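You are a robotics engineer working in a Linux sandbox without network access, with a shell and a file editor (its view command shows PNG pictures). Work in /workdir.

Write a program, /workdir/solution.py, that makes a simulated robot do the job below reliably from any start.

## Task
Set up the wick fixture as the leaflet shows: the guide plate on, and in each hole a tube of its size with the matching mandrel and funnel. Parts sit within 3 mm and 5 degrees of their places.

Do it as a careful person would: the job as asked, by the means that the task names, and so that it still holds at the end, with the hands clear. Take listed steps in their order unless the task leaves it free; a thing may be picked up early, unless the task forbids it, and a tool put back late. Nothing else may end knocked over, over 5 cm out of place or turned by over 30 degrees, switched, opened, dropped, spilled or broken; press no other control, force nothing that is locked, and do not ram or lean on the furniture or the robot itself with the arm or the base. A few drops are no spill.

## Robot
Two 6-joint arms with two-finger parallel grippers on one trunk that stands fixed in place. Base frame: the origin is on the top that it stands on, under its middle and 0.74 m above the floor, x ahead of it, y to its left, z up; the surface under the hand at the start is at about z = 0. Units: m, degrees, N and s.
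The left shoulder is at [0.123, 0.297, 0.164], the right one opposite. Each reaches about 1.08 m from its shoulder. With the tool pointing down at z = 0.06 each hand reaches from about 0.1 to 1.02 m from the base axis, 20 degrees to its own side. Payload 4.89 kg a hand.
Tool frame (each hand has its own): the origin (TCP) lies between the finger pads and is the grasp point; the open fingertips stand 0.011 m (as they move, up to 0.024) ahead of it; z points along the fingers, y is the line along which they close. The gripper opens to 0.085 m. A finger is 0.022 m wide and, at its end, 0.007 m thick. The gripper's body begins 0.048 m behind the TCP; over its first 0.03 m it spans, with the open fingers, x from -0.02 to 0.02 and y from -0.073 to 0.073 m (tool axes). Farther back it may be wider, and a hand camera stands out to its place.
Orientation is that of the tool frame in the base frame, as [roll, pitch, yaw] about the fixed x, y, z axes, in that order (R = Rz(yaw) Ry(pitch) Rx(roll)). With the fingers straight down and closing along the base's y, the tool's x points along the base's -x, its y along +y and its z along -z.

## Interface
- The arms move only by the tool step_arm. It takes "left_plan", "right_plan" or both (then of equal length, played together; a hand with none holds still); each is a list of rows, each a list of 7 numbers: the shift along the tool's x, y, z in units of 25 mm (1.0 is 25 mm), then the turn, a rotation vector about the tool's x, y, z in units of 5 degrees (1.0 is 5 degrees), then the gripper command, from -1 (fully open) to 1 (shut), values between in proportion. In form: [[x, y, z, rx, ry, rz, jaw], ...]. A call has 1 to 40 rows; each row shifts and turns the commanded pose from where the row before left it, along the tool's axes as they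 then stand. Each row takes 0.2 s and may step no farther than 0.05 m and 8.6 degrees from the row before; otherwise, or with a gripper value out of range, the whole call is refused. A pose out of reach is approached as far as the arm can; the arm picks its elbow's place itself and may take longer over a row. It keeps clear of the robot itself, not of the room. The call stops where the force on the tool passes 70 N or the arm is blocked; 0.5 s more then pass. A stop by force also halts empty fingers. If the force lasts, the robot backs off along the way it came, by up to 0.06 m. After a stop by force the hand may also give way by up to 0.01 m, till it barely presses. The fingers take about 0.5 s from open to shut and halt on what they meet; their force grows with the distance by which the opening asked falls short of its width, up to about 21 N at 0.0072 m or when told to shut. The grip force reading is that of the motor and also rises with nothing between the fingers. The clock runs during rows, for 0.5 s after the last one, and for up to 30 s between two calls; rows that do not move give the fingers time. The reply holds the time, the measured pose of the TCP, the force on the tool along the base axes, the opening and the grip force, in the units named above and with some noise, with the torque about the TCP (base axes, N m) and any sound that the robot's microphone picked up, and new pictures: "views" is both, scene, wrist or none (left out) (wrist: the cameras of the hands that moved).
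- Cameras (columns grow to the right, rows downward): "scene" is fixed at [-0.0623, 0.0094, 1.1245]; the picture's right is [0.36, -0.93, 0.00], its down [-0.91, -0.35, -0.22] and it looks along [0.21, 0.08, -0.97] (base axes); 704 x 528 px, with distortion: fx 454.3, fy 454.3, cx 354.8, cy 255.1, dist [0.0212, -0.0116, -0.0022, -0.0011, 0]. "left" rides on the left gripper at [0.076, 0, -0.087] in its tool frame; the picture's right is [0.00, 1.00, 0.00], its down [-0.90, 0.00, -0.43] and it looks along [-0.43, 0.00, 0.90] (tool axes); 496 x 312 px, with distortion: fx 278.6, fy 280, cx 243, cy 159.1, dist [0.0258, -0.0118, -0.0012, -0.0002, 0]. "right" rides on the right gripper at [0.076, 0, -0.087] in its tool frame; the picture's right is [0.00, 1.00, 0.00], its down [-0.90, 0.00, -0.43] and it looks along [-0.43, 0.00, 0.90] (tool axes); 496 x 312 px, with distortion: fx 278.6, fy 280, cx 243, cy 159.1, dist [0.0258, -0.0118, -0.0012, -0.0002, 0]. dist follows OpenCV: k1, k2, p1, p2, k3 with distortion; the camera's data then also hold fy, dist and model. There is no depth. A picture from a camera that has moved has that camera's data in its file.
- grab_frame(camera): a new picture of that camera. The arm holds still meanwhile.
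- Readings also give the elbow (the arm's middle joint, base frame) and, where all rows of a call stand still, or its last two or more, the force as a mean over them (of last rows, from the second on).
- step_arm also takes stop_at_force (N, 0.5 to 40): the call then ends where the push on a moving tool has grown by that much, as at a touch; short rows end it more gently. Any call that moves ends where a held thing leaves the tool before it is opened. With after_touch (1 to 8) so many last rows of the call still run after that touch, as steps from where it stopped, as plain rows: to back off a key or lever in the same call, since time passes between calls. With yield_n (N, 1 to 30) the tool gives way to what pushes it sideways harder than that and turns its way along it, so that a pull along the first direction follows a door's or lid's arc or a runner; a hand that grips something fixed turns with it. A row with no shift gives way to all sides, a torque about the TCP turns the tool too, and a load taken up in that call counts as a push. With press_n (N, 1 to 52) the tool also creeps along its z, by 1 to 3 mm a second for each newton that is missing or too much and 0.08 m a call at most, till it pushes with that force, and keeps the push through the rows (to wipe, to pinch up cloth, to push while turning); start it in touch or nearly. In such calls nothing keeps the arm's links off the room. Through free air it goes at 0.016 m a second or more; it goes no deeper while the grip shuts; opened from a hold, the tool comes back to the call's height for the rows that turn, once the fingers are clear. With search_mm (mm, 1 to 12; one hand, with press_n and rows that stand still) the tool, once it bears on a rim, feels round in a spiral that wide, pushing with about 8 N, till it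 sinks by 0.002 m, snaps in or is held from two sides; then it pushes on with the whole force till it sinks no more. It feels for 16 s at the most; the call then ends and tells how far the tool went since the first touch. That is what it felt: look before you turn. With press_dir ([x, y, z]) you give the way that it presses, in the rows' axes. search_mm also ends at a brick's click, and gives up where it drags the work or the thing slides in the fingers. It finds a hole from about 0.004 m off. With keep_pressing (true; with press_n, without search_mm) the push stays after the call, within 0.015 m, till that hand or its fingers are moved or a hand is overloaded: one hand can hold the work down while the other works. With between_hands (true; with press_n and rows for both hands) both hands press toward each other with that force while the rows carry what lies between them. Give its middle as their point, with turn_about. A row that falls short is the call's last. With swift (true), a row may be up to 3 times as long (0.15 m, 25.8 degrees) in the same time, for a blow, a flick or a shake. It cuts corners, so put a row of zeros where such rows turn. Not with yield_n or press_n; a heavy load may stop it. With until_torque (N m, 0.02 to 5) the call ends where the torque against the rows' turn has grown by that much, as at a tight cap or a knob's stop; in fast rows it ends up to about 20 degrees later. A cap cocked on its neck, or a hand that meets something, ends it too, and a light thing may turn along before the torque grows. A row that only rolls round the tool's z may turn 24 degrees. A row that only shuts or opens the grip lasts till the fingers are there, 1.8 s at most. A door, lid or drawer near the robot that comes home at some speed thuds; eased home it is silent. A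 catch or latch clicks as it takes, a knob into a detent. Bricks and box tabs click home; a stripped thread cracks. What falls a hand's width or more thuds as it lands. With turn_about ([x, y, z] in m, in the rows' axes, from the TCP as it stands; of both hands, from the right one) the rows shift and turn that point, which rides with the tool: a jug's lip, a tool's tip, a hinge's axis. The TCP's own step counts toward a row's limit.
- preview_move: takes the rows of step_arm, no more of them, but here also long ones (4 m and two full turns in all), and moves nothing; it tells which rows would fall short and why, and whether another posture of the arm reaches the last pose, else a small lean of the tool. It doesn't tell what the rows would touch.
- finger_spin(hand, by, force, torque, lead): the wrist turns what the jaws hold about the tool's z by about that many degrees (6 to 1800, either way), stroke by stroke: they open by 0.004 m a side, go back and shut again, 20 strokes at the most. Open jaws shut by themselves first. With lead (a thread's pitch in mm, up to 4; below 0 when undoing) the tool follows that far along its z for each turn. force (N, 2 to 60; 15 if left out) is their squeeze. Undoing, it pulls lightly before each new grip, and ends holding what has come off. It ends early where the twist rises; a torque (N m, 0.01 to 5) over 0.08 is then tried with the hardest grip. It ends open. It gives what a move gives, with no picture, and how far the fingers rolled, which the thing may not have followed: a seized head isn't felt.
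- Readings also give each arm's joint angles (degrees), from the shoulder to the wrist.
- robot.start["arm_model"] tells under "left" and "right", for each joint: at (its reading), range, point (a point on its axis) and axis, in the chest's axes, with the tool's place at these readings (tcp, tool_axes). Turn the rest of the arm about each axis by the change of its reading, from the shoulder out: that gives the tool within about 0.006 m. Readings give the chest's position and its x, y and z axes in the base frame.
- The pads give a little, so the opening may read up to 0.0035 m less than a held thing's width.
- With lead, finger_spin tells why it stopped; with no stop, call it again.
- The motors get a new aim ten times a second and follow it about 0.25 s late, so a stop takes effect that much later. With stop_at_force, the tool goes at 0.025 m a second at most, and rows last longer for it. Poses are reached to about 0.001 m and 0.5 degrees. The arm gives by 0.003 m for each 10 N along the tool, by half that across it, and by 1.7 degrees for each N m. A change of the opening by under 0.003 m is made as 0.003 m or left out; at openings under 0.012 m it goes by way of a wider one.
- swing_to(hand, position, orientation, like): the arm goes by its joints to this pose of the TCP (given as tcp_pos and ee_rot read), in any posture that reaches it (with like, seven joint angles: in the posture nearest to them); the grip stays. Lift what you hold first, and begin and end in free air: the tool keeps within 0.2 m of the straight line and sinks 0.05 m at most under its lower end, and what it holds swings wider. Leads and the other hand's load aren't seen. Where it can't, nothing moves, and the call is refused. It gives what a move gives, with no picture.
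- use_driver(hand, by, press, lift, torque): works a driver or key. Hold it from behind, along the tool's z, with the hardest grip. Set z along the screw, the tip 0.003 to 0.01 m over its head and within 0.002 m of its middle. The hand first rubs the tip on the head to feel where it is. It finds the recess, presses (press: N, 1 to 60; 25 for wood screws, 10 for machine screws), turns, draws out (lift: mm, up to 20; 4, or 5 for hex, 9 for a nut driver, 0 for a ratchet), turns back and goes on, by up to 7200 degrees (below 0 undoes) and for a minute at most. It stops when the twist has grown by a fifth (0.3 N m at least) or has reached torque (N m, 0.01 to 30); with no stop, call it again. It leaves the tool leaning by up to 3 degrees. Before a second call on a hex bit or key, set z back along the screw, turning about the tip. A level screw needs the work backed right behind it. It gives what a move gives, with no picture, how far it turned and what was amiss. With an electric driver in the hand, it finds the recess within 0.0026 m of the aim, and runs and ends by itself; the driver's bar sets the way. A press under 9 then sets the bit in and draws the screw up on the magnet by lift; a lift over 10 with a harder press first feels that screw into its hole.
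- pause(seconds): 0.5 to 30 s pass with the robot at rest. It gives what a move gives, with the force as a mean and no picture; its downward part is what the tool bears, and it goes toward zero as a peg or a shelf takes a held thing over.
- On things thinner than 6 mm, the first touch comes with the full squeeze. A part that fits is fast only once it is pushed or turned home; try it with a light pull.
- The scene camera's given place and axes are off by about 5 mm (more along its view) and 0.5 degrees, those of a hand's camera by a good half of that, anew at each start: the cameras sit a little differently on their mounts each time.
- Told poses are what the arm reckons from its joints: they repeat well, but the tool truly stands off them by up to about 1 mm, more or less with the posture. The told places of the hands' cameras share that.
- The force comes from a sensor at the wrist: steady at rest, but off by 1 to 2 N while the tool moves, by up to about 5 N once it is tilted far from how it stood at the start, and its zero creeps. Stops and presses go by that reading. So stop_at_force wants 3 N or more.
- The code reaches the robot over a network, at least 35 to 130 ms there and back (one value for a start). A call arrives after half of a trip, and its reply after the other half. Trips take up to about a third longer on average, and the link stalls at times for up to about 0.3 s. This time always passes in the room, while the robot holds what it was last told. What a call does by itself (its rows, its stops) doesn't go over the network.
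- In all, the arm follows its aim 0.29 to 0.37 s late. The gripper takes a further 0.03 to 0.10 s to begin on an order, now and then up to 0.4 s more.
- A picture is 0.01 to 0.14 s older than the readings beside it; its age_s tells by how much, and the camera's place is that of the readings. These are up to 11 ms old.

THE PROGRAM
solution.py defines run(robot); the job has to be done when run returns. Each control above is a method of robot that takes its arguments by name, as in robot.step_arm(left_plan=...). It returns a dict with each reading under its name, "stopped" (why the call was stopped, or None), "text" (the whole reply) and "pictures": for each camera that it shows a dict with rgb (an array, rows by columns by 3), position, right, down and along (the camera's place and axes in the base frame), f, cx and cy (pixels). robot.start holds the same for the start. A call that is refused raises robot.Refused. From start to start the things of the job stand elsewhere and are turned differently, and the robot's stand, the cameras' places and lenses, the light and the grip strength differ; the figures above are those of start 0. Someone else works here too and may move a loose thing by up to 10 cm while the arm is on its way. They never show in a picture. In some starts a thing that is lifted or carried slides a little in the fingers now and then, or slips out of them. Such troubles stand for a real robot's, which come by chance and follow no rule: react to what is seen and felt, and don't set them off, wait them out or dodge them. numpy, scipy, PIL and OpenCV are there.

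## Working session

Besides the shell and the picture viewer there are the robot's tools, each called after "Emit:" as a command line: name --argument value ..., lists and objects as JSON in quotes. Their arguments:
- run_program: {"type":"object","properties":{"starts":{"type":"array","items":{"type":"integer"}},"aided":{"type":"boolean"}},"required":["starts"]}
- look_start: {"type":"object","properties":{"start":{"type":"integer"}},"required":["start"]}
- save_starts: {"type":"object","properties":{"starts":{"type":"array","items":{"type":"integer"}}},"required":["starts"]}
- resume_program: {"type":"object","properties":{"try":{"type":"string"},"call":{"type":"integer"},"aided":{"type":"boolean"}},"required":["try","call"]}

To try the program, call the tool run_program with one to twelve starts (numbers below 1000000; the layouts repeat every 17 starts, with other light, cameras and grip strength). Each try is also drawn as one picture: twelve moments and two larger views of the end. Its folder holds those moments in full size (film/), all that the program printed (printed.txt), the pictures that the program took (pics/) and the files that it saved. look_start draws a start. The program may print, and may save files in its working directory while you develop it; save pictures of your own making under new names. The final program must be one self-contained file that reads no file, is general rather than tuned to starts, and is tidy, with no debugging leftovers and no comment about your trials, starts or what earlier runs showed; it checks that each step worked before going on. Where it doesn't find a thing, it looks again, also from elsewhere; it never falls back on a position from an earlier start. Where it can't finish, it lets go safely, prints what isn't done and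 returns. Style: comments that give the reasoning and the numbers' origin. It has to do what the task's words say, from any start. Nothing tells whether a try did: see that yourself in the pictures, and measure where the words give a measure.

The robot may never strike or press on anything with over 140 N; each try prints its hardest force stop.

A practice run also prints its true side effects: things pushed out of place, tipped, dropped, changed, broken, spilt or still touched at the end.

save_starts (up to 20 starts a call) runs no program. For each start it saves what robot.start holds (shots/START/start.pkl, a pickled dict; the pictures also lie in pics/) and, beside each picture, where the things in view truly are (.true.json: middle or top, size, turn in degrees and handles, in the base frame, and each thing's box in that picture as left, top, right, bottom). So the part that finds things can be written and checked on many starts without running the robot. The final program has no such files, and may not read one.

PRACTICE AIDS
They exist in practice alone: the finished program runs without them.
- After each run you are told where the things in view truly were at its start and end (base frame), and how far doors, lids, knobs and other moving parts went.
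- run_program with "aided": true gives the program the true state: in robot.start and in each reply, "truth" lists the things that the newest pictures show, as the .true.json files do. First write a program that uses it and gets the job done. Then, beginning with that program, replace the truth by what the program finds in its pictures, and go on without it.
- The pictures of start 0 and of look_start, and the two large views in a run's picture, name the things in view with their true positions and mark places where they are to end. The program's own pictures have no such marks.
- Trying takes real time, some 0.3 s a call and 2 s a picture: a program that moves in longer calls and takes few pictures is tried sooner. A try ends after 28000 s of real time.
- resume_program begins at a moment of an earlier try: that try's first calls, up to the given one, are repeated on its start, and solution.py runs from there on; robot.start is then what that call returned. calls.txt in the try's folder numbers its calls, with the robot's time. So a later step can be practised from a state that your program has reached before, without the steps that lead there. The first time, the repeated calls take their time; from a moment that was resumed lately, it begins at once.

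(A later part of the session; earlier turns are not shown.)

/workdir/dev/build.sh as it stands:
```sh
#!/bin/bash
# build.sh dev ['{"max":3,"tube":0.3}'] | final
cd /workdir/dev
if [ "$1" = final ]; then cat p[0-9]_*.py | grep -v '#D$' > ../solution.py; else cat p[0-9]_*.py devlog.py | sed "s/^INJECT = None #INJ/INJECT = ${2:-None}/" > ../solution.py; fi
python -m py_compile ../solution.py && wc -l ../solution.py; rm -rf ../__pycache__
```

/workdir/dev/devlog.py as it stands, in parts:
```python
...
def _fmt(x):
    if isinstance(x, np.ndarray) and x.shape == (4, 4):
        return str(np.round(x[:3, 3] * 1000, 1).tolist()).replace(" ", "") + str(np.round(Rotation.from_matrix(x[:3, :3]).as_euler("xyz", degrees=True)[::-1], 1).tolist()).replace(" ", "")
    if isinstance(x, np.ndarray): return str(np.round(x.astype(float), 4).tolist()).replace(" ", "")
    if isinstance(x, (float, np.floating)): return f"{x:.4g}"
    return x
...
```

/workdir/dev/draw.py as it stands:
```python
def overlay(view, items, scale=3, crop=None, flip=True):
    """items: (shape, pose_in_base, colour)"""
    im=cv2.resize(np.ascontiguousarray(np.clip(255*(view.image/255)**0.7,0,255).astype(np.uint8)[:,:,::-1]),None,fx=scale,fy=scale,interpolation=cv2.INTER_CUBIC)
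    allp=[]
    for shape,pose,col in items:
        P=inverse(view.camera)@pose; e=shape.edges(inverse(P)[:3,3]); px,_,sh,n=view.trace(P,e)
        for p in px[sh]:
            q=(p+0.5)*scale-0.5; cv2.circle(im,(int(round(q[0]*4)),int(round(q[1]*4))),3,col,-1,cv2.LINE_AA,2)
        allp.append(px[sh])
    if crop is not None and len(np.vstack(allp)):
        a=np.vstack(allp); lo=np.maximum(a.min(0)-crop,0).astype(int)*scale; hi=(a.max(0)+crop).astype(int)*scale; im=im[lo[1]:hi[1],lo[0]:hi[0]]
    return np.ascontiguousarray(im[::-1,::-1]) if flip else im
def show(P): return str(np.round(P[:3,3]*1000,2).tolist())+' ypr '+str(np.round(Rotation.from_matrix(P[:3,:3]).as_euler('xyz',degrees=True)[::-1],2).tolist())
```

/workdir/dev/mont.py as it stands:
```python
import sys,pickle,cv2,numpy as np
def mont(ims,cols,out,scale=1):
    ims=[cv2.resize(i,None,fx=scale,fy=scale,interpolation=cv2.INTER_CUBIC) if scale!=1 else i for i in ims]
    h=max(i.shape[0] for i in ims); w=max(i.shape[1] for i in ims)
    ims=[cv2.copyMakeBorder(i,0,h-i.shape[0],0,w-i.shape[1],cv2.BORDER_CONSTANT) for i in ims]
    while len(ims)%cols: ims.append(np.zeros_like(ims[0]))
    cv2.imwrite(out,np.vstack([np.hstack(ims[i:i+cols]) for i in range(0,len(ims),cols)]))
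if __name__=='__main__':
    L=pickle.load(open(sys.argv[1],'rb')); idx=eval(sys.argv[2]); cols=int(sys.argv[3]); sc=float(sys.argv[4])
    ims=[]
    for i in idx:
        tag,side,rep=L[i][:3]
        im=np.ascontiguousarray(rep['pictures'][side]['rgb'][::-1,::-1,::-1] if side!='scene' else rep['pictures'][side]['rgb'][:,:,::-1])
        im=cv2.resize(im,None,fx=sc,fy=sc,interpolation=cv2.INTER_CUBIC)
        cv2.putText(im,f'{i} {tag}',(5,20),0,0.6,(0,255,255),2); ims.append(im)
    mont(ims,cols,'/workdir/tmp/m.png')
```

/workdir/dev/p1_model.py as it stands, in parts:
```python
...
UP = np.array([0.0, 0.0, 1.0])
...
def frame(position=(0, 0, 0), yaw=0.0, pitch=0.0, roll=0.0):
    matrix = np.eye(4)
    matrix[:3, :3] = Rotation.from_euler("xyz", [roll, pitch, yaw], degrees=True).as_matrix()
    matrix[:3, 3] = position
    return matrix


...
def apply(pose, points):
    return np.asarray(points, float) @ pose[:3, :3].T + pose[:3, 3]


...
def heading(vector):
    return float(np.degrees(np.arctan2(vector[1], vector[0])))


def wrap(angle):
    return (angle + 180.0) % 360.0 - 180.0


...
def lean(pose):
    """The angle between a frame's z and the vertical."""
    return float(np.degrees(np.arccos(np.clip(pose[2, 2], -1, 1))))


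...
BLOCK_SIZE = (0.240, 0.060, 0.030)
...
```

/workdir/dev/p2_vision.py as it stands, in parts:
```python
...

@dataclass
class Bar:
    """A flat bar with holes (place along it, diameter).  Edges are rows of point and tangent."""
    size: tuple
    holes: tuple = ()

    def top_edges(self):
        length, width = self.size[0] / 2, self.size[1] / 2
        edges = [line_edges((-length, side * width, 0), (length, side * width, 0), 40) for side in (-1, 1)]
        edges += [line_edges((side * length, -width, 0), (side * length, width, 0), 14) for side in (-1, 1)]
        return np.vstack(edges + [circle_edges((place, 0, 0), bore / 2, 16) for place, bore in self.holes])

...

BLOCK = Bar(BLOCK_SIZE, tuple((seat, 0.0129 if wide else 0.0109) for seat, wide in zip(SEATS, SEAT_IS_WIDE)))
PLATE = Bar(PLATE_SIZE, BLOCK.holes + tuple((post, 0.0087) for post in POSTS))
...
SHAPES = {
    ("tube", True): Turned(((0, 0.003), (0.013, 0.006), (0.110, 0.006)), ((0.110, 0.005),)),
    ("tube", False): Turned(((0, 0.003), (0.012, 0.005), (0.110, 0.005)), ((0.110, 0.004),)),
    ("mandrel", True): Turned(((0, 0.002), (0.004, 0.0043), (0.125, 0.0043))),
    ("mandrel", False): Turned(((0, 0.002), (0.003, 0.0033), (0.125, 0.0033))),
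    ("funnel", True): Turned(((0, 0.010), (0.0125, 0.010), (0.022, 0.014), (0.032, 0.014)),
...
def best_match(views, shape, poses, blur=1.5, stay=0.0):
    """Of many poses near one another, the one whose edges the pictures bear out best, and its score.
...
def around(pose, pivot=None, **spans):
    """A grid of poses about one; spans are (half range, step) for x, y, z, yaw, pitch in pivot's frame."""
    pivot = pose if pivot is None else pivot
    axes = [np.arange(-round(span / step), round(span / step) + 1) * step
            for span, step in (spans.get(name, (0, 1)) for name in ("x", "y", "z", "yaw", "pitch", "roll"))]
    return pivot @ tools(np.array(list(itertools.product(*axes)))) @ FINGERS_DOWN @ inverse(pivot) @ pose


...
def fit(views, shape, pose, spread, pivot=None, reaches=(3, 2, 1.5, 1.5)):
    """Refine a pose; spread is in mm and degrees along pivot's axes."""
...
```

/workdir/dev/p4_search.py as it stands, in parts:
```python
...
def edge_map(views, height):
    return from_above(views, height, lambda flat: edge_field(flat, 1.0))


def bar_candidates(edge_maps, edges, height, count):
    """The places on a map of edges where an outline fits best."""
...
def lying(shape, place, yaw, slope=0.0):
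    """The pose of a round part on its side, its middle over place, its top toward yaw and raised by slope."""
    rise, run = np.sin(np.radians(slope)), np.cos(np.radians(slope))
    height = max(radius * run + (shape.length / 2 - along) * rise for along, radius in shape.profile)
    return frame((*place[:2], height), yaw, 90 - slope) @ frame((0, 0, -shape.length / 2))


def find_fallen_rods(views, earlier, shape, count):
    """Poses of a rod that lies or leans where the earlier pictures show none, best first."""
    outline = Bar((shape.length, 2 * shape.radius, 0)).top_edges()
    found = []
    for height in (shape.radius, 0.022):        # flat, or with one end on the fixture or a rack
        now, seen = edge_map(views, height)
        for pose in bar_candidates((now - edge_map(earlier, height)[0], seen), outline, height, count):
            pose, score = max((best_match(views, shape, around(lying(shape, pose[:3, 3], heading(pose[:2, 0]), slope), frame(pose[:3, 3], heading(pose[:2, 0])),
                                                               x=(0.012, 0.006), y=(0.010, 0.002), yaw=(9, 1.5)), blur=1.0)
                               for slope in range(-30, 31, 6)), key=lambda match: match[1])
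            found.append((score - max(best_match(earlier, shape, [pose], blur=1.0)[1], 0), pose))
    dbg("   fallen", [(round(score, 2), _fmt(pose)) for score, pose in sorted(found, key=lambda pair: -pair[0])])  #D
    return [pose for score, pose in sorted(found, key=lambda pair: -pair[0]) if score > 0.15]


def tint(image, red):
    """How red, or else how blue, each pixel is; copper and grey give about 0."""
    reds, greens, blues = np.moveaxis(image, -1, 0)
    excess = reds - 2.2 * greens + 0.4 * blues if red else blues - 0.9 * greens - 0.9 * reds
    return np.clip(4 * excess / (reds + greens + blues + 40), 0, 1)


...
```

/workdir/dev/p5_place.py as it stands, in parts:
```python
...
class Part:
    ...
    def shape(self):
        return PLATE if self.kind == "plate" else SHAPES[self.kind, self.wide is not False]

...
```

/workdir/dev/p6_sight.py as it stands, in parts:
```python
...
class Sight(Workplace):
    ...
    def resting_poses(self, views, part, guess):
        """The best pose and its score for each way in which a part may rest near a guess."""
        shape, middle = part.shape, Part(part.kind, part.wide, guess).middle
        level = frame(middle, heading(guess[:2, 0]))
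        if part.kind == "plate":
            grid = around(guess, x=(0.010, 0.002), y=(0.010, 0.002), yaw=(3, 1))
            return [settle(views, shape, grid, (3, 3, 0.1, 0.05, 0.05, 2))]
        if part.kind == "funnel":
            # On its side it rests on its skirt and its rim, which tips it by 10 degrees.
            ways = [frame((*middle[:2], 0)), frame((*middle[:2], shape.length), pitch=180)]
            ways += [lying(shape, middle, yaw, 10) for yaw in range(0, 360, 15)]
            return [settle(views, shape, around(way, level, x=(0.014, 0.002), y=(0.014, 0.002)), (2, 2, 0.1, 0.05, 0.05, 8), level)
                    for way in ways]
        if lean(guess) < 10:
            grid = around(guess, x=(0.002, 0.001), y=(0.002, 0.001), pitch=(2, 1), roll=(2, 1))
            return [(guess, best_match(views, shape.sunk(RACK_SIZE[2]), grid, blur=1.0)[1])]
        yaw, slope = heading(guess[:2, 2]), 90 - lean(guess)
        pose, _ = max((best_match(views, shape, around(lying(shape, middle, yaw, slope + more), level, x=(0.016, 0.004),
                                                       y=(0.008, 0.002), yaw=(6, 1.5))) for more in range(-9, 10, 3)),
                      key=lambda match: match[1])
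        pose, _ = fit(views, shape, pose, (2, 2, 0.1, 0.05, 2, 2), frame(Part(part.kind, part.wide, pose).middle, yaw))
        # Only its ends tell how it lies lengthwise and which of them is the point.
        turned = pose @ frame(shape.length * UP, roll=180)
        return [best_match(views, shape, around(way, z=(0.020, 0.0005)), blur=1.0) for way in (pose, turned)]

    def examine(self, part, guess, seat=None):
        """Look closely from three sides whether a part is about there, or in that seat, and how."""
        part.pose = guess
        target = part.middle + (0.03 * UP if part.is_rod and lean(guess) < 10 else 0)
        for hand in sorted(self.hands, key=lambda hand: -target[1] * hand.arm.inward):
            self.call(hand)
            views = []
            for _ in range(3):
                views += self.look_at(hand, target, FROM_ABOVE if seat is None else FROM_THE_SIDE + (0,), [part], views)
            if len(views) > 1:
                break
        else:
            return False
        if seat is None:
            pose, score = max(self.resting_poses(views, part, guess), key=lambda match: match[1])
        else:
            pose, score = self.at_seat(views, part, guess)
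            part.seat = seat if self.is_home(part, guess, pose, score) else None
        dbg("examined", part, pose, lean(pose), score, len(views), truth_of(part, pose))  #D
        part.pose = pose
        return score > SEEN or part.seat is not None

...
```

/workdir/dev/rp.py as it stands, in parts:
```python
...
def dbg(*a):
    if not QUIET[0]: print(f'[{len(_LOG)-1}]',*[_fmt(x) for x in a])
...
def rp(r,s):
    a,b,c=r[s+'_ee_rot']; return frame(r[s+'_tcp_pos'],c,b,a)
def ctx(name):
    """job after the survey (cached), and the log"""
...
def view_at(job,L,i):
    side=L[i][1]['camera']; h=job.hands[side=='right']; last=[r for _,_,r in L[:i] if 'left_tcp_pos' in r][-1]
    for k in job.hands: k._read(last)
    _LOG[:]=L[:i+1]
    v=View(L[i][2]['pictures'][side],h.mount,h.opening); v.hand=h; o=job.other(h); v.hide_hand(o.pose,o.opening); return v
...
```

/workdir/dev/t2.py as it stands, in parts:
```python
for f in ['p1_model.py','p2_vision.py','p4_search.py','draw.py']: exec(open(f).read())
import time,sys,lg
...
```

```bash
cd /workdir/dev; cat rp.py; echo ------; cat t10.py; echo ------; cat lg.py; echo -----; cat sm.py; echo ----; grep -n "examined\|fallen\|SETBACK" ../runs/018_start56/debug.txt | cut -c1-260 | tail -40
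```

```text
# offline tools: replay a log through the current code
import glob,sys,time,lg
for f in sorted(glob.glob('/workdir/dev/p[0-9]_*.py')): exec(compile(open(f).read(),f,'exec'))
exec(open('/workdir/dev/draw.py').read())
from mont import mont
_src=open('/workdir/dev/devlog.py').read(); exec(_src[_src.index('def _fmt'):_src.index('def run(')])
_LOG=[]; QUIET=[False]
def dbg(*a):
    if not QUIET[0]: print(f'[{len(_LOG)-1}]',*[_fmt(x) for x in a])
class End(Exception): pass
class Replay:
    class Refused(Exception): pass
    def __init__(s,L,stop=10**9): s.L=L; s.start=L[0][2]; _LOG[:]=L[:1]; s.stop=stop
    def __getattr__(s,name):
        def call(**kw):
            if name=='preview_move' and s.L[len(_LOG)][0]!=name: return {'text':''}
            while name!='preview_move' and s.L[len(_LOG)][0]=='preview_move': _LOG.append(s.L[len(_LOG)])
            i=len(_LOG)
            if i>=min(len(s.L),s.stop+1) or s.L[i][0]!=name: raise End(f'{i} {name}')
            _LOG.append(s.L[i]); return s.L[i][2]
        return call
def rp(r,s):
    a,b,c=r[s+'_ee_rot']; return frame(r[s+'_tcp_pos'],c,b,a)
def ctx(name):
    """job after the survey (cached), and the log"""
    import pickle,os
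    L=lg.load(name); job=Job(Replay(L)); c=f'/workdir/tmp/ctx_{name}.pkl'
    if os.path.exists(c):
        fx,bl,job.leaflet,job.block,job.racks,pp=pickle.load(open(c,'rb')); job.parts=[Part(*p) for p in pp]
        for h,f,b in zip(job.hands,fx,bl): h.mount.fix=f; h.block=b
    else:
        QUIET[0]=True; job.survey(); QUIET[0]=False
        pickle.dump(([h.mount.fix for h in job.hands],[h.block for h in job.hands],job.leaflet,job.block,job.racks,[(p.kind,p.wide,p.pose) for p in job.parts]),open(c,'wb'))
    return job,L
def view_at(job,L,i):
    side=L[i][1]['camera']; h=job.hands[side=='right']; last=[r for _,_,r in L[:i] if 'left_tcp_pos' in r][-1]
    for k in job.hands: k._read(last)
    _LOG[:]=L[:i+1]
    v=View(L[i][2]['pictures'][side],h.mount,h.opening); v.hand=h; o=job.other(h); v.hide_hand(o.pose,o.opening); return v
def true_pose(L,i,kind,near):
    T=[t for t in L[i][2]['truth'] if ' '+kind in t['name']]; t=min(T,key=lambda t:np.linalg.norm(np.array(t['centre'])-near)); return t
G,R_,Y=(0,255,0),(0,0,255),(0,255,255)
------
# scores of a seated mandrel against those at a tube that is still empty
exec(open('/workdir/dev/rp.py').read())
import re,sys
QUIET[0]=True
pos=[];neg=[]
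for name in sys.argv[1:]:
    job,L=ctx(name); QUIET[0]=True
    for l in open(f'/workdir/runs/{name}/debug.txt'):
        m=re.match(r'\[(\d+) t\d+\] check \w+ mandrel',l)
        if not m: continue
        i=int(m[1])
        if L[i-1][0]!='grab_frame': continue
        views=[view_at(job,L,j) for j in (i-1,i)]
        T=L[i][2]['truth']+L[i-1][2]['truth']
        hand=views[1].hand
        for seat in range(4):
            part=Part('mandrel',SEAT_IS_WIDE[seat],np.eye(4)); goal=job.goal(hand.block,part,seat)
            there=any('mandrel' in t['name'] and np.linalg.norm(np.array(t['centre'][:2])-goal[:2,3])<0.005 for t in T)
            mine=np.linalg.norm((hand.pose-goal)[:2,3])<0.03
            if there and not mine: continue
            pose,score=job.at_seat(views,part,goal)
            (pos if there else neg).append(score)
print('present',np.round(np.percentile(pos,[0,5,25,50,100]),2),len(pos)); print('empty',np.round(np.percentile(neg,[0,50,75,95,100]),2),len(neg))
------
import pickle,cv2,numpy as np,glob
def load(path):
    if not path.endswith('.pkl'): path=sorted(glob.glob(f'/workdir/runs/{path}*/log.pkl'))[-1]
    L=pickle.load(open(path,'rb'))
    for n,k,r in L:
        if isinstance(r,dict) and r.get('pictures'):
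            for p in r['pictures'].values(): p['rgb']=cv2.imdecode(np.frombuffer(p['rgb'],np.uint8),1)
    return L
def pics(L):
    out=[]; last=L[0][2]
    for i,(n,k,r) in enumerate(L):
        if n=='grab_frame': out.append((i,k['camera'],r['pictures'][k['camera']],last))
        elif 'left_tcp_pos' in r: last=r
    return out
if __name__=='__main__':
    import sys
    from mont import mont
    P=pics(load(sys.argv[1])); sel=eval(sys.argv[2]); sc=float(sys.argv[4]); ims=[]
    for i,s,p,_ in P:
        if i in sel:
            im=np.ascontiguousarray(p['rgb'][::-1,::-1,::-1]) if s!='scene' else np.ascontiguousarray(p['rgb'][:,:,::-1])
            im=cv2.resize(im,None,fx=sc,fy=sc,interpolation=cv2.INTER_CUBIC if sc>1 else cv2.INTER_AREA); cv2.putText(im,f'{i} {s}',(5,15),0,0.5,(0,255,255),1); ims.append(im)
    mont(ims,int(sys.argv[3]),'/workdir/tmp/m.png')
-----
import sys,re,glob
# one line per part: prior error, in-hand result, feels
for d in sys.argv[1:]:
  for f in sorted(glob.glob(f'/workdir/runs/{d}*/debug.txt')):
    print('==',f.split('/')[-2]); line=''
    for l in open(f):
        m=re.match(r'\[(\d+) t(\d+)\]\s+(\S+)\s*(.*)',l)
        if not m: 
            if 'Error' in l or 'Setback' in l: print(l.strip()[:200])
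            continue
        i,t,k,r=m.groups(); T=re.search(r'T\[(\w+) (\[.*?\]) tilt (\d+)',r)
        tt=f'{T[2]}t{T[3]}' if T else ''
        if k=='plan' and not line: q=re.search(r'(plate|tube|mandrel|funnel) (l|r)',r); line=f'{i} {q[1][:3]} {q[2]}'
        elif k=='rocked': line+=' r'+r.split()[0]
        elif k=='located': line+=' L'+re.search(r'\] (\S+)',r)[1][1:4]
        elif k=='closed': line+=f' C{tt}'
        elif k=='in': q=r.split(); line+=f' H{i} p{q[1].split(",")[-2]} s{q[2][1:4]}/{q[3][1:4]} {tt}'
        elif k=='feel': line+=f' f{float(r.split()[1]):.0f}'
        elif k=='check': q=re.search(r'(\[.*?\])\[.*?\] (\S+)',r); print(line,f'K{q[1]}{q[2][1:4]}',tt); line=''
        elif k in('SETBACK','no','now','survey','examined','fallen','INJECT','REFUSED'): print((line+'\n' if line else '')+'   ',i,k,r[:170]); line=''
----
72:[198 t443] SETBACK wide tube the wide tube does not go home T[wide [1.3,1.4,-5.8] tilt 2 yaw -89.0]
73:[209 t464] examined wide tube [401.7,179.0,-0.8][90.6,-0.6,0.7] 0.9075 0.5949 3 T[wide [1.3,1.4,-5.8] tilt 2 yaw -89.0]
108:[283 t717] SETBACK wide tube the wide tube does not go home T[wide [2.2,0.9,-7.6] tilt 0 yaw -90.0]
109:[294 t738] examined wide tube [401.1,178.7,-2.6][90.2,-0.8,0.1] 0.8591 0.5093 3 T[wide [2.2,0.9,-7.6] tilt 0 yaw -90.0]
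140:[361 t964] SETBACK wide tube the wide tube does not go home T[wide [0.5,0.2,-7.3] tilt 0 yaw 0.0]
141:[372 t985] examined wide tube [401.0,177.2,-2.3][-179.9,0.5,-0.1] 0.4992 0.5585 3 T[wide [0.5,0.2,-7.3] tilt 0 yaw 0.0]
172:[441 t1222] SETBACK wide tube the wide tube does not go home T[wide [2.6,-0.1,-8.7] tilt 0 yaw 90.0]
173:[452 t1244] examined wide tube [400.7,179.4,-3.7][-179.8,-1.0,-1.6] 1.844 0.4939 3 T[wide [2.6,-0.1,-8.7] tilt 0 yaw 90.0]
204:[521 t1479] SETBACK wide tube the wide tube does not go home T[wide [0.7,-1.7,-5.6] tilt 0 yaw 90.0]
205:[532 t1498] examined wide tube [400.2,177.9,-0.6][90.0,-1.7,0.6] 1.791 0.5684 3 T[wide [0.7,-1.7,-5.6] tilt 0 yaw 90.0]
239:[607 t1737] SETBACK wide tube the wide tube does not go home T[wide [0.5,-0.4,-5.3] tilt 0 yaw 1.0]
276:[689 t1966] SETBACK wide tube the wide tube does not go home T[wide [2.7,0.2,-4.5] tilt 0 yaw -90.0]
277:[700 t1988] examined wide tube [400.5,223.9,0.6][90.0,-0.7,1.3] 1.452 0.6504 3 T[wide [2.7,0.2,-4.5] tilt 0 yaw -90.0]
308:[766 t2216] SETBACK wide tube the wide tube does not go home T[wide [0.9,-1.2,-5.4] tilt 0 yaw -89.0]
309:[777 t2235] examined wide tube [401.2,220.6,-0.4][90.1,0.1,-0.3] 0.3188 0.6171 3 T[wide [0.9,-1.2,-5.4] tilt 0 yaw -89.0]
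341:[847 t2493] SETBACK wide tube the wide tube does not go home T[wide [-0.3,-1.0,-8.1] tilt 0 yaw 0.0]
342:[858 t2514] examined wide tube [400.2,221.6,-3.1][-180.0,0.6,0.4] 0.7067 0.5705 3 T[wide [-0.3,-1.0,-8.1] tilt 0 yaw 0.0]
370:[926 t2722] SETBACK wide tube the wide tube does not go home T[wide [0.9,0.4,-6.5] tilt 0 yaw 90.0]
371:[937 t2744] examined wide tube [400.6,222.3,-1.5][-179.8,-0.3,0.1] 0.3134 0.5767 3 T[wide [0.9,0.4,-6.5] tilt 0 yaw 90.0]
407:[1011 t2986] SETBACK wide tube the wide tube does not go home T[wide [1.8,-2.3,-5.3] tilt 3 yaw 1.0]
408:[1022 t3005] examined wide tube [404.0,219.1,-0.2][0.3,-1.3,0.4] 1.337 0.587 3 T[wide [1.8,-2.3,-5.3] tilt 3 yaw 1.0]
443:[1097 t3252] SETBACK wide tube the wide tube does not go home T[wide [0.3,-1.4,-3.3] tilt 3 yaw 91.0]
472:[1160 t3441] SETBACK narrow tube the narrow tube does not go home T[narrow [1.2,0.6,-4.7] tilt 2 yaw -90.0]
473:[1171 t3462] examined narrow tube [400.1,268.9,0.4][90.1,-1.4,1.1] 1.807 0.424 3 T[narrow [1.2,0.6,-4.7] tilt 2 yaw -90.0]
504:[1241 t3688] SETBACK narrow tube the narrow tube does not go home T[wide [-5.6,44.2,29.7] tilt 3 yaw 91.0]
505:[1252 t3707] examined narrow tube [394.4,268.2,34.7][90.2,0.0,-0.0] 0.007702 0.03577 3 T[wide [-5.6,44.2,29.7] tilt 3 yaw 91.0]
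506:[1279 t3729]    fallen [(0.46, '[531.3,243.4,5.0][0.0,90.0,-156.5]'), (0.45, '[531.4,244.1,5.0][0.0,90.0,-156.5]'), (0.43, '[766.8,-680.7,2.9][155.0,78.0,0.0]'), (0.41, '[760.6,-683.2,2.9][152.0,78.0,0.0]'), (0.35, '[786.1,-700.4,59.3][-34.5,60.0,180.0]'),
507:[1290 t3763] examined narrow tube [432.7,290.7,3.8][-23.4,88.7,2.9] 88.75 0.5447 3 T[narrow [-0.0,0.3,0.0] tilt 90 yaw -117.0]
538:[1360 t4018] SETBACK narrow tube the narrow tube does not go home T[narrow [-16.9,7.8,-0.9] tilt 90 yaw -116.0]
539:[1371 t4036] examined narrow tube [448.1,277.5,14.2][157.6,84.3,179.2] 95.66 0.4515 3 T[narrow [-0.0,-1.6,3.8] tilt 90 yaw -116.0]
576:[1460 t4317] SETBACK narrow tube the narrow tube does not go home T[narrow [-12.9,6.3,3.1] tilt 90 yaw -115.0]
577:[1471 t4333] examined narrow tube [465.7,275.5,4.7][-25.3,89.3,-0.1] 89.27 0.5996 3 T[narrow [0.4,1.1,0.4] tilt 90 yaw -115.0]
586:[1485 t4347] SETBACK narrow tube stopped in row 5 (left hand): the held thing left the tool; the commanded pose is now the measured one T[narrow [-54.7,24.5,0.4] tilt 90 yaw -118.0]
587:[1496 t4363] examined narrow tube [501.3,263.0,8.2][162.8,89.2,-169.9] 90.78 0.3925 3 T[narrow [-19.9,10.7,2.5] tilt 90 yaw -118.0]
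592:[1503 t4369] SETBACK narrow tube the narrow tube has moved T[narrow [0.7,-0.4,2.5] tilt 90 yaw -118.0]
```

```bash
cd /workdir/dev; python lg.py 018_start56 "[1284,1287,1290,1365,1368,1371,1490,1493,1496]" 3 1.2
```

```text
(no output)
```

View /workdir/tmp/m.png

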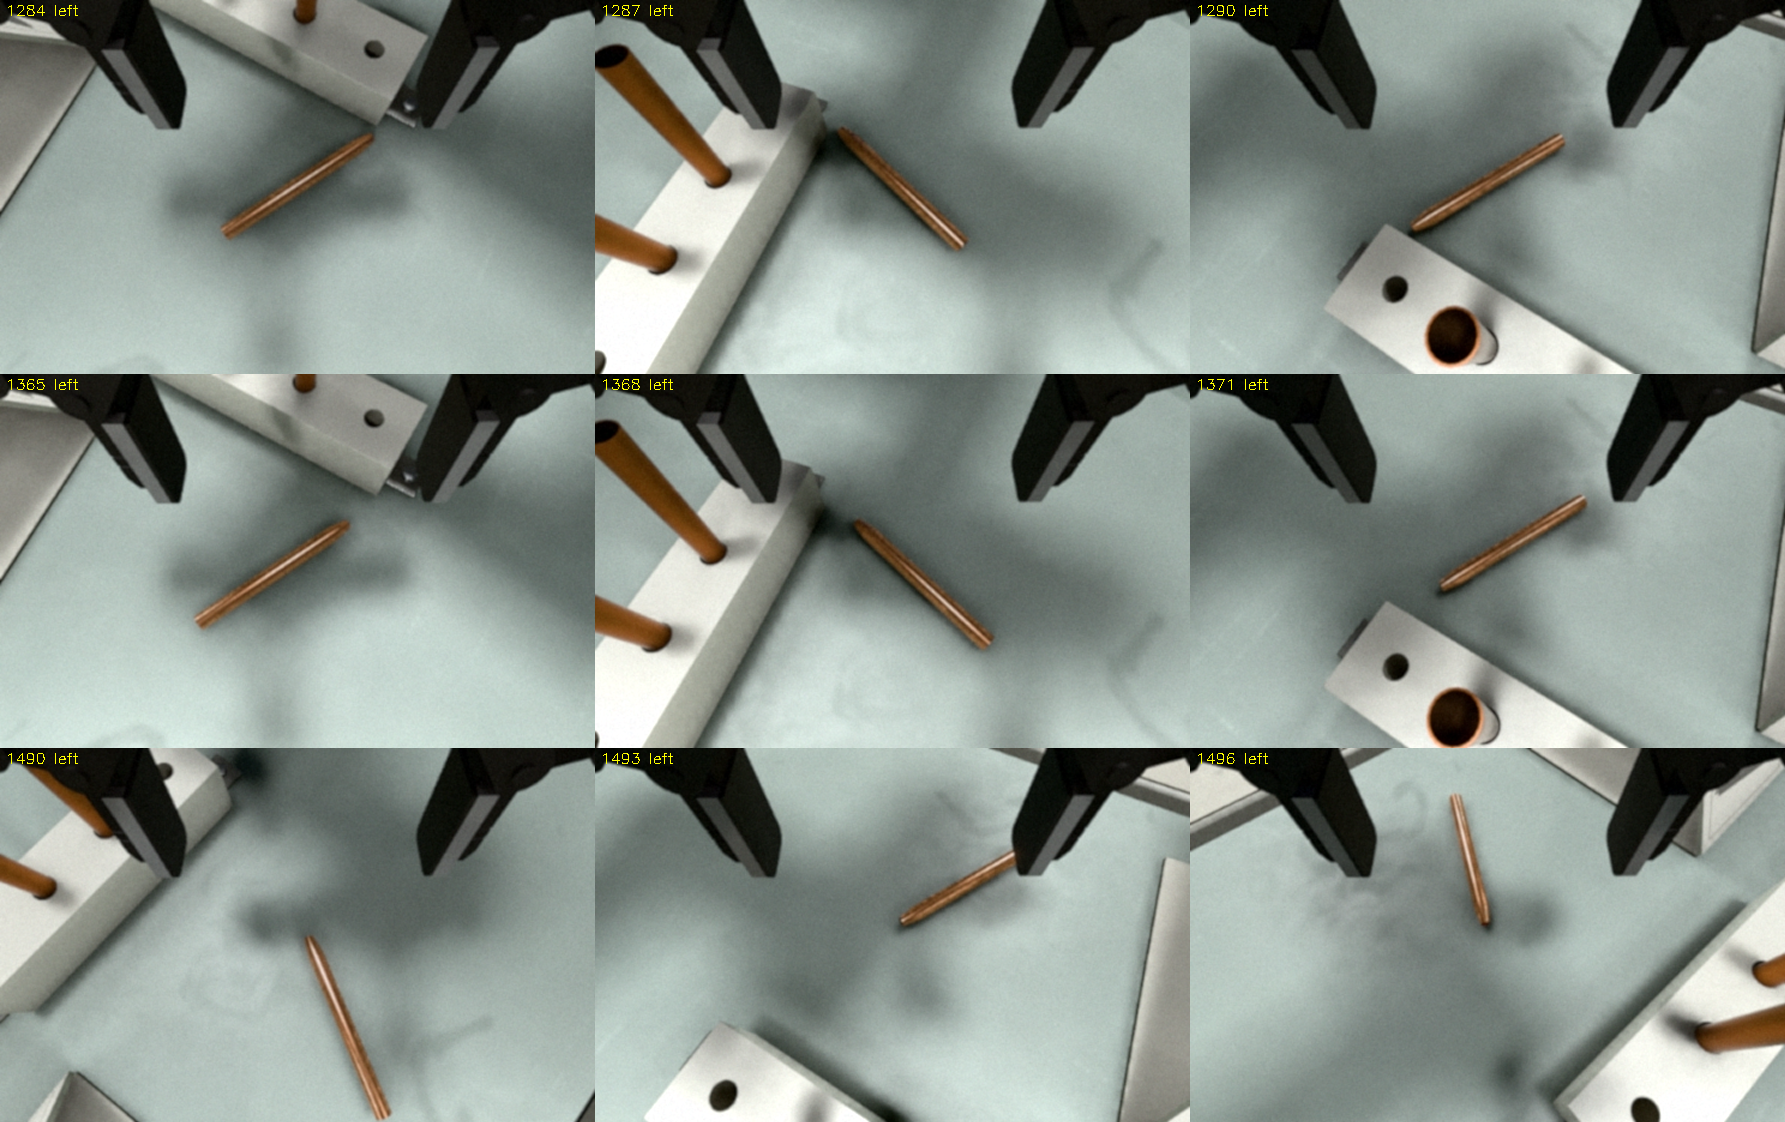

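```bash
cd /workdir/dev; python - <<'EOF'
import re
s=open('p4_search.py').read()
old=s[s.index('def find_fallen_rods'):s.index('def tint(')]
new='''def match_fallen_rod(views, shape, middle, yaw, slope, along):
    """The best pose of a rod that lies about so, to within along metres lengthwise, and its score."""
    grid = around(lying(shape, middle, yaw, slope), frame(middle, yaw), x=(along, along / 4), y=(0.010, 0.002), yaw=(9, 1.5))
    return best_match(views, shape, grid)


def both_ways_round(views, shape, pose, spread):
    """A fallen rod fitted with its point at one end and at the other, each with its score.

    Its sides fit either way and outweigh the rest, so the ends are scored by themselves.
    """
    def refined(pose):
        return fit(views, shape, pose, spread, frame(apply(pose, shape.length / 2 * UP), heading(pose[:2, 2])))[0]

    pose, ends, matches = refined(pose), Ends(shape), []
    for way in (pose, pose @ frame(shape.length * UP, roll=180)):
        way, _ = best_match(views, shape, around(way, z=(0.030, 0.002)))
        way = refined(best_match(views, ends, around(refined(way), z=(0.008, 0.0005)), blur=1.0)[0])
        matches.append((way, best_match(views, shape, [way], blur=1.0)[1], best_match(views, ends, [way], blur=0.7)[1]))
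    return matches


def find_fallen_rods(views, earlier, shape, count):
    """Poses of a rod that lies or leans where the earlier pictures show none, best first."""
    outline = Bar((shape.length, 2 * shape.radius, 0)).top_edges()
    found = []
    for height in (shape.radius, 0.022):        # flat, or with one end on the fixture or a rack
        (now, seen), (before, seen_before) = edge_map(views, height), edge_map(earlier, height)
        for place in bar_candidates(((now - before) * seen * seen_before, seen), outline, height, count):
            pose, score = max((match_fallen_rod(views, shape, place[:3, 3], heading(place[:2, 0]), slope, 0.016)
                               for slope in range(-30, 31, 6)), key=lambda match: match[1])
            found.append((score - max(best_match(earlier, shape, [pose])[1], 0), pose))
    dbg("   fallen", [(round(score, 2), _fmt(pose)) for score, pose in sorted(found, key=lambda pair: -pair[0])])  #D
    return [pose for score, pose in sorted(found, key=lambda pair: -pair[0]) if score > 0.15]


'''
open('p4_search.py','w').write(s.replace(old,new))
s=open('p2_vision.py').read()
s=s.replace('''BLOCK = Bar(BLOCK_SIZE,''','''@dataclass
class Ends:
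    """The two ends of a rod, as far as its point could reach."""
    rod: Turned

    def edges(self, eye):
        edges = self.rod.edges(eye)
        return edges[np.minimum(edges[:, 2], self.rod.length - edges[:, 2]) <= self.rod.profile[1][0]]


BLOCK = Bar(BLOCK_SIZE,''')
open('p2_vision.py','w').write(s)
EOF
cat > t11.py <<'EOF'
exec(open('/workdir/dev/rp.py').read())
job,L=ctx('018_start56')
rng=np.random.default_rng(0)
for calls in [(1284,1287,1290),(1365,1368,1371),(1465,1468,1471),(1490,1493,1496)]:
    views=[view_at(job,L,i) for i in calls]
    t=[t for t in L[calls[-1]][2]['truth'] if 'tube' in t['name'] and t['tilt']>80][0]
    c=np.array(t['centre']); yaw=t['yaw']+90; shape=SHAPES['tube',False]
    print('true',c,yaw)
    for k in range(3):
        g=apply(frame(c,yaw),(rng.uniform(-.05,.05),rng.uniform(-.008,.008),0)); gy=yaw+rng.uniform(-6,6)+180*(k%2)
        t0=time.time()
        flat=match_fallen_rod(views,shape,g,gy,0,0.04)
        lea=max((match_fallen_rod(views,shape,g,gy,s,0.04) for s in (-9,-6,6,9)),key=lambda m:m[1])
        for nm,(p,s),spread in (('flat',flat,(3,2,.1,.05,.2,2)),('lean',lea,(3,2,2,.05,3,2))):
            print('  ',nm,round(s,2),[(np.round((apply(w,shape.length/2*UP)-c)*1000,1).tolist(),round(wrap(heading(w[:2,2])-yaw)),round(90-lean(w),1),round(a,2),round(b,2)) for w,a,b in both_ways_round(views,shape,p,spread)])
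    print(time.time()-t0)
EOF
python t11.py 2>&1 | grep -v Warn
```

```text
true [0.482 0.266 0.005] -27.0
   flat 0.44 [([-0.2, 0.4, 0.1], 1, 0.0, 0.55, 0.29), ([0.1, 0.2, 0.1], -179, -0.1, 0.53, 0.25)]
   lean 0.45 [([-1.3, -1.5, 7.5], -2, 6.9, 0.47, 0.2), ([0.8, -1.7, 4.6], 178, -8.1, 0.44, 0.13)]
   flat 0.4 [([0.1, 0.2, 0.1], -179, -0.2, 0.53, 0.26), ([-0.2, 0.4, 0.1], 1, 0.0, 0.54, 0.29)]
   lean 0.42 [([-0.9, -1.6, 7.6], 177, -8.5, 0.45, 0.12), ([-1.3, -2.0, 8.8], -2, 7.3, 0.46, 0.17)]
   flat 0.54 [([-0.2, 0.4, 0.1], 1, 0.0, 0.55, 0.3), ([0.1, 0.2, 0.1], -179, -0.1, 0.53, 0.25)]
   lean 0.51 [([-1.4, -1.9, 8.4], 3, -6.5, 0.48, 0.22), ([-1.1, -1.9, 8.3], -177, 5.2, 0.44, 0.17)]
0.8396139144897461
true [0.499 0.259 0.005] -26.0
   flat 0.51 [([0.5, 0.4, 0.1], 1, -0.1, 0.58, 0.36), ([0.7, 0.2, 0.1], -179, -0.1, 0.49, 0.22)]
   lean 0.48 [([0.3, 0.1, 2.0], 1, -1.9, 0.56, 0.31), ([0.3, -1.5, 6.1], -178, 5.9, 0.41, 0.09)]
   flat 0.42 [([0.7, 0.1, 0.1], -179, -0.2, 0.49, 0.23), ([0.5, 0.4, 0.1], 1, -0.0, 0.58, 0.36)]
   lean 0.41 [([-7.4, 0.6, 5.2], -175, 5.9, 0.39, 0.09), ([-0.5, -2.0, 3.9], 5, -5.1, 0.43, 0.16)]
   flat 0.45 [([0.5, 0.4, 0.1], 1, -0.1, 0.58, 0.36), ([0.7, 0.2, 0.1], -179, -0.1, 0.49, 0.22)]
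   lean 0.45 [([-0.6, -1.3, 6.7], 2, -5.0, 0.49, 0.2), ([0.1, -2.1, 8.0], -177, 7.6, 0.4, 0.08)]
0.8558382987976074
true [0.515 0.251 0.005] -25.0
   flat 0.61 [([0.9, 0.9, 0.1], 0, 0.2, 0.58, 0.36), ([1.2, 1.1, 0.0], 179, -0.3, 0.46, 0.18)]
   lean 0.55 [([0.8, 0.9, 1.0], 0, 0.5, 0.6, 0.38), ([1.2, 1.1, 0.5], 179, -2.5, 0.47, 0.2)]
   flat 0.5 [([1.2, 1.1, -0.0], 179, -0.3, 0.45, 0.17), ([0.9, 0.9, 0.1], 0, 0.2, 0.59, 0.36)]
   lean 0.51 [([0.2, 1.5, 4.6], 179, 6.8, 0.38, 0.1), ([0.6, 1.2, 4.8], -1, -3.4, 0.49, 0.25)]
   flat 0.58 [([0.9, 0.9, 0.1], 0, 0.2, 0.58, 0.36), ([1.2, 1.1, 0.0], 179, -0.3, 0.46, 0.18)]
   lean 0.49 [([0.8, 0.9, 0.9], 0, 0.5, 0.59, 0.38), ([1.2, 1.1, 0.5], 179, -2.5, 0.47, 0.2)]
0.7925906181335449
true [0.57  0.227 0.005] -28.0
   flat 0.37 [([1.0, 0.2, 0.1], 0, 0.0, 0.57, 0.3), ([0.5, 0.4, -0.0], -180, -0.1, 0.5, 0.21)]
   lean 0.41 [([0.5, 0.4, 1.5], 1, 0.4, 0.6, 0.36), ([0.7, 0.3, 1.3], -180, -2.1, 0.52, 0.22)]
   flat 0.51 [([0.5, 0.4, 0.0], -180, -0.1, 0.51, 0.21), ([1.0, 0.2, 0.1], 0, 0.1, 0.57, 0.31)]
   lean 0.48 [([0.7, 0.3, 1.3], -180, -2.2, 0.52, 0.22), ([0.5, 0.4, 1.5], 1, 0.4, 0.6, 0.35)]
   flat 0.54 [([1.0, 0.2, 0.1], 0, 0.1, 0.57, 0.3), ([0.5, 0.4, 0.1], -180, -0.1, 0.51, 0.22)]
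   lean 0.53 [([0.5, 0.4, 1.5], 1, 0.5, 0.6, 0.36), ([0.7, 0.3, 1.3], -180, -2.2, 0.52, 0.22)]
0.722487211227417
```

```bash
cd /workdir/dev; python - <<'EOF'
s=open('p4_search.py').read()
old=s[s.index('def both_ways_round'):s.index('def find_fallen_rods')]
new='''def fit_fallen_rod(views, shape, pose, flat):
    """A fallen rod's pose and score.  Its sides fit either way round, so its ends alone tell which is the point."""
    def refined(pose):
        level = frame(apply(pose, shape.length / 2 * UP), heading(pose[:2, 2]))
        return fit(views, shape, pose, (3, 2, 0.1, 0.05, 0.2, 2) if flat else (3, 2, 2, 0.05, 3, 2), level)[0]

    pose, ends, ways = refined(pose), Ends(shape), []
    for way in (pose, pose @ frame(shape.length * UP, roll=180)):
        way = refined(best_match(views, shape, around(way, z=(0.030, 0.002)))[0])
        ways.append(refined(best_match(views, ends, around(way, z=(0.008, 0.0005)), blur=1.0)[0]))
    dbg("   ends", [round(best_match(views, ends, [way], blur=0.7)[1], 2) for way in ways])  #D
    pose = max(ways, key=lambda way: best_match(views, ends, [way], blur=0.7)[1])
    return best_match(views, shape, [pose], blur=1.0)


'''
open('p4_search.py','w').write(s.replace(old,new))
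s=open('p6_sight.py').read()
old=s[s.index("        yaw, slope = heading(guess[:2, 2]), 90 - lean(guess)"):s.index("    def examine(")]
new='''        yaw, slope = heading(guess[:2, 2]), 90 - lean(guess)
        flat, score = fit_fallen_rod(views, shape, match_fallen_rod(views, shape, middle, yaw, 0, 0.04)[0], True)
        leaning, _ = max((match_fallen_rod(views, shape, middle, yaw, slope + more, 0.04) for more in range(-9, 10, 3)),
                         key=lambda match: match[1])
        # With more freedom any outline fits a little better, so lying flat has a head start.
        return [(flat, score + 0.05), fit_fallen_rod(views, shape, leaning, False)]

'''
open('p6_sight.py','w').write(s.replace(old,new))
EOF
./build.sh dev '{"max":3,"tube":0.3,"mandrel":0.5,"funnel":0.3,"plate":0.0}'
```

```text
1832 ../solution.py
```

Emit:
run_program --starts '[29,30,31,32]' --aided true

```text
start 29: the program ran to its end; ended at 951 s after 699 calls; force stops 0; side effects: none; picture: runs/022_start29/film.png
truly, at the start (base frame, m): guide plate middle [0.13, 0.183, 0.005], turned -124.0 degrees; wide copper tube middle [0.35, 0.223, 0.06], turned -90.0 degrees; thick mandrel middle [0.35, -0.292, 0.068], turned -90.0 degrees; wide funnel middle [0.167, -0.167, 0.016], turned 126.0 degrees; narrow copper tube middle [0.35, 0.267, 0.06], turned -90.0 degrees; thin mandrel middle [0.35, -0.384, 0.068], turned -90.0 degrees; narrow funnel middle [0.234, -0.12, 0.016], turned 82.0 degrees; narrow copper tube middle [0.35, 0.132, 0.06], turned -90.0 degrees; thin mandrel middle [0.351, -0.428, 0.068], turned -90.0 degrees; narrow funnel middle [0.371, -0.207, 0.016], turned 164.0 degrees; wide copper tube middle [0.35, 0.178, 0.06], turned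 -90.0 degrees; thick mandrel middle [0.35, -0.337, 0.068], turned -90.0 degrees; wide funnel middle [0.158, -0.038, 0.016], turned -138.0 degrees; wick leaflet middle [0.544, -0.08, 0.133], turned -90.0 degrees; starter kit leaflet middle [0.851, -0.6, 0.133], turned 90.0 degrees
truly, at the end (base frame, m): guide plate middle [0.29, -0.08, 0.067], turned -90.0 degrees; wide copper tube middle [0.29, -0.012, 0.063], turned -45.0 degrees; thick mandrel middle [0.29, -0.011, 0.082], turned -106.0 degrees; wide funnel middle [0.29, -0.148, 0.124], turned 81.0 degrees; narrow copper tube middle [0.29, -0.058, 0.063], turned -135.0 degrees; thin mandrel middle [0.29, -0.058, 0.083], turned -90.0 degrees; narrow funnel middle [0.29, -0.058, 0.124], turned 21.0 degrees; narrow copper tube middle [0.29, -0.102, 0.063], turned -136.0 degrees; thin mandrel middle [0.289, -0.102, 0.083], turned 74.0 degrees; narrow funnel middle [0.29, -0.103, 0.124], turned 105.0 degrees; wide copper tube middle [0.29, -0.148, 0.063], turned 0.0 degrees; thick mandrel middle [0.289, -0.147, 0.083], turned -90.0 degrees; wide funnel middle [0.29, -0.012, 0.124], turned 135.0 degrees
narrow mandrel: INJECTED: the held thing left the tool
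solution.py:1413: UserWarning: Gimbal lock detected. Setting third angle to zero since it is not possible to uniquely determine all angles.
  return find_fallen_rods(views, self.first_views, part.shape, 3)[:3]
wide mandrel: INJECTED: the held thing left the tool
wide funnel: INJECTED: the held thing left the tool
The fixture is set up.
calls 697 pics 190 sim 950.6 cpu 130

start 30: the program ran to its end; ended at 450 s after 313 calls; force stops 0; side effects: none; picture: runs/022_start30/film.png
truly, at the start (base frame, m): guide plate middle [0.193, 0.368, 0.005], turned -72.0 degrees; wide copper tube middle [0.4, 0.372, 0.06], turned -90.0 degrees; thick mandrel middle [0.4, -0.143, 0.068], turned -90.0 degrees; wide funnel middle [0.291, -0.171, 0.016], turned 137.0 degrees; narrow copper tube middle [0.4, 0.417, 0.06], turned -90.0 degrees; thin mandrel middle [0.4, -0.234, 0.068], turned -90.0 degrees; narrow funnel middle [0.304, -0.282, 0.016], turned 140.0 degrees; narrow copper tube middle [0.4, 0.282, 0.06], turned -90.0 degrees; thin mandrel middle [0.401, -0.279, 0.068], turned -90.0 degrees; narrow funnel middle [0.228, -0.098, 0.016], turned 175.0 degrees; wide copper tube middle [0.4, 0.327, 0.06], turned -90.0 degrees; thick mandrel middle [0.4, -0.188, 0.068], turned -90.0 degrees; wide funnel middle [0.267, 0.056, 0.016], turned 45.0 degrees; wick leaflet middle [0.57, 0.052, 0.133], turned -84.0 degrees; starter kit leaflet middle [0.901, -0.45, 0.133], turned 90.0 degrees
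truly, at the end (base frame, m): guide plate middle [0.34, 0.07, 0.067], turned 90.0 degrees; wide copper tube middle [0.34, 0.138, 0.063], turned -135.0 degrees; thick mandrel middle [0.4, -0.143, 0.068], turned -90.0 degrees; wide funnel middle [0.291, -0.171, 0.016], turned 137.0 degrees; narrow copper tube middle [0.34, 0.047, 0.063], turned -45.0 degrees; thin mandrel middle [0.4, -0.234, 0.068], turned -90.0 degrees; narrow funnel middle [0.304, -0.282, 0.016], turned 140.0 degrees; narrow copper tube middle [0.322, 0.33, 0.005], turned -151.0 degrees; thin mandrel middle [0.401, -0.279, 0.068], turned -90.0 degrees; narrow funnel middle [0.228, -0.098, 0.016], turned 175.0 degrees; wide copper tube middle [0.34, 0.003, 0.063], turned -136.0 degrees; thick mandrel middle [0.4, -0.188, 0.068], turned -90.0 degrees; wide funnel middle [0.267, 0.056, 0.016], turned 45.0 degrees
narrow tube: INJECTED: the held thing left the tool
solution.py:1413: UserWarning: Gimbal lock detected. Setting third angle to zero since it is not possible to uniquely determine all angles.
  return find_fallen_rods(views, self.first_views, part.shape, 3)[:3]
narrow tube: no hand can take the narrow tube where it is
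narrow tube: no hand can take the narrow tube where it is
narrow tube: no hand can take the narrow tube where it is
narrow tube: no hand can take the narrow tube where it is
narrow tube: no hand can take the narrow tube where it is
Not in place: narrow tube, mandrel, mandrel, mandrel, mandrel, wide funnel, wide funnel, narrow funnel, narrow funnel
calls 313 pics 82 sim 450.0 cpu 53

start 31: the program ran to its end; ended at 492 s after 332 calls; force stops 0; side effects: none; picture: runs/022_start31/film.png
truly, at the start (base frame, m): wide copper tube middle [0.35, 0.372, 0.06], turned -90.0 degrees; thick mandrel middle [0.35, -0.143, 0.068], turned -90.0 degrees; wide funnel middle [0.272, -0.162, 0.016], turned 19.0 degrees; narrow copper tube middle [0.35, 0.417, 0.06], turned -90.0 degrees; thin mandrel middle [0.35, -0.234, 0.068], turned -90.0 degrees; narrow funnel middle [0.128, -0.263, 0.016], turned 169.0 degrees; narrow copper tube middle [0.35, 0.282, 0.06], turned -90.0 degrees; thin mandrel middle [0.351, -0.278, 0.068], turned -90.0 degrees; narrow funnel middle [0.19, -0.231, 0.016], turned -153.0 degrees; wide copper tube middle [0.35, 0.327, 0.06], turned -90.0 degrees; thick mandrel middle [0.35, -0.188, 0.068], turned -90.0 degrees; wide funnel middle [0.137, 0.087, 0.016], turned 119.0 degrees; starter kit leaflet middle [0.851, -0.45, 0.133], turned 90.0 degrees; wick leaflet middle [0.54, 0.017, 0.133], turned -90.0 degrees
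truly, at the end (base frame, m): guide plate middle [0.291, 0.07, 0.067], turned 90.0 degrees; wide copper tube middle [0.29, 0.003, 0.063], turned -90.0 degrees; thick mandrel middle [0.35, -0.143, 0.068], turned -90.0 degrees; wide funnel middle [0.272, -0.162, 0.016], turned 19.0 degrees; narrow copper tube middle [0.291, 0.092, 0.063], turned -58.0 degrees; thin mandrel middle [0.35, -0.234, 0.068], turned -90.0 degrees; narrow funnel middle [0.128, -0.263, 0.016], turned 169.0 degrees; narrow copper tube middle [0.29, 0.047, 0.063], turned -135.0 degrees; thin mandrel middle [0.351, -0.278, 0.068], turned -90.0 degrees; narrow funnel middle [0.19, -0.231, 0.016], turned -153.0 degrees; wide copper tube middle [0.425, 0.079, 0.006], turned 13.0 degrees; thick mandrel middle [0.35, -0.188, 0.068], turned -90.0 degrees; wide funnel middle [0.137, 0.087, 0.016], turned 119.0 degrees
plate: stopped in row 1 (left hand): the held thing left the tool; the commanded pose is now the measured one
wide tube: INJECTED: the held thing left the tool
solution.py:1413: UserWarning: Gimbal lock detected. Setting third angle to zero since it is not possible to uniquely determine all angles.
  return find_fallen_rods(views, self.first_views, part.shape, 3)[:3]
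wide tube: no hand can take the wide tube where it is
wide tube: no hand can take the wide tube where it is
wide tube: no hand can take the wide tube where it is
wide tube: no hand can take the wide tube where it is
wide tube: no hand can take the wide tube where it is
Not in place: wide tube, mandrel, mandrel, mandrel, mandrel, wide funnel, wide funnel, narrow funnel, narrow funnel
calls 332 pics 88 sim 491.6 cpu 55

start 32: the program ran to its end; ended at 877 s after 546 calls; force stops 0; side effects: none; picture: runs/022_start32/film.png
truly, at the start (base frame, m): guide plate middle [0.154, 0.123, 0.005], turned 127.0 degrees; wide copper tube middle [0.35, 0.272, 0.06], turned -90.0 degrees; thick mandrel middle [0.35, -0.243, 0.068], turned -90.0 degrees; wide funnel middle [0.405, -0.13, 0.016], turned 103.0 degrees; narrow copper tube middle [0.35, 0.317, 0.06], turned -90.0 degrees; thin mandrel middle [0.35, -0.334, 0.068], turned -90.0 degrees; narrow funnel middle [0.353, -0.453, 0.016], turned -115.0 degrees; narrow copper tube middle [0.35, 0.182, 0.06], turned -90.0 degrees; thin mandrel middle [0.351, -0.378, 0.068], turned -90.0 degrees; narrow funnel middle [0.279, -0.247, 0.016], turned 145.0 degrees; wide copper tube middle [0.35, 0.227, 0.06], turned -90.0 degrees; thick mandrel middle [0.35, -0.288, 0.068], turned -90.0 degrees; wide funnel middle [0.153, -0.105, 0.016], turned 61.0 degrees; wick leaflet middle [0.541, -0.039, 0.133], turned -89.0 degrees
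truly, at the end (base frame, m): guide plate middle [0.29, -0.03, 0.067], turned -90.0 degrees; wide copper tube middle [0.29, 0.037, 0.063], turned 53.0 degrees; thick mandrel middle [0.35, -0.243, 0.068], turned -90.0 degrees; wide funnel middle [0.405, -0.13, 0.016], turned 103.0 degrees; narrow copper tube middle [0.305, 0.003, 0.077], turned 178.0 degrees; thin mandrel middle [0.35, -0.334, 0.068], turned -90.0 degrees; narrow funnel middle [0.353, -0.453, 0.016], turned -115.0 degrees; narrow copper tube middle [0.29, -0.052, 0.063], turned -135.0 degrees; thin mandrel middle [0.351, -0.378, 0.068], turned -90.0 degrees; narrow funnel middle [0.279, -0.247, 0.016], turned 145.0 degrees; wide copper tube middle [0.29, -0.098, 0.063], turned -90.0 degrees; thick mandrel middle [0.35, -0.288, 0.068], turned -90.0 degrees; wide funnel middle [0.153, -0.105, 0.016], turned 61.0 degrees
wide tube: INJECTED: the held thing left the tool
solution.py:1413: UserWarning: Gimbal lock detected. Setting third angle to zero since it is not possible to uniquely determine all angles.
  return find_fallen_rods(views, self.first_views, part.shape, 3)[:3]
narrow tube: INJECTED: the held thing left the tool
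narrow tube: the narrow tube is not to be found
narrow tube: the narrow tube is not to be found
narrow tube: no hand can take the narrow tube where it is
narrow tube: no hand can take the narrow tube where it is
narrow tube: no hand can take the narrow tube where it is
Not in place: narrow tube, mandrel, mandrel, mandrel, mandrel, wide funnel, wide funnel, narrow funnel, narrow funnel
calls 545 pics 150 sim 877.3 cpu 238
```

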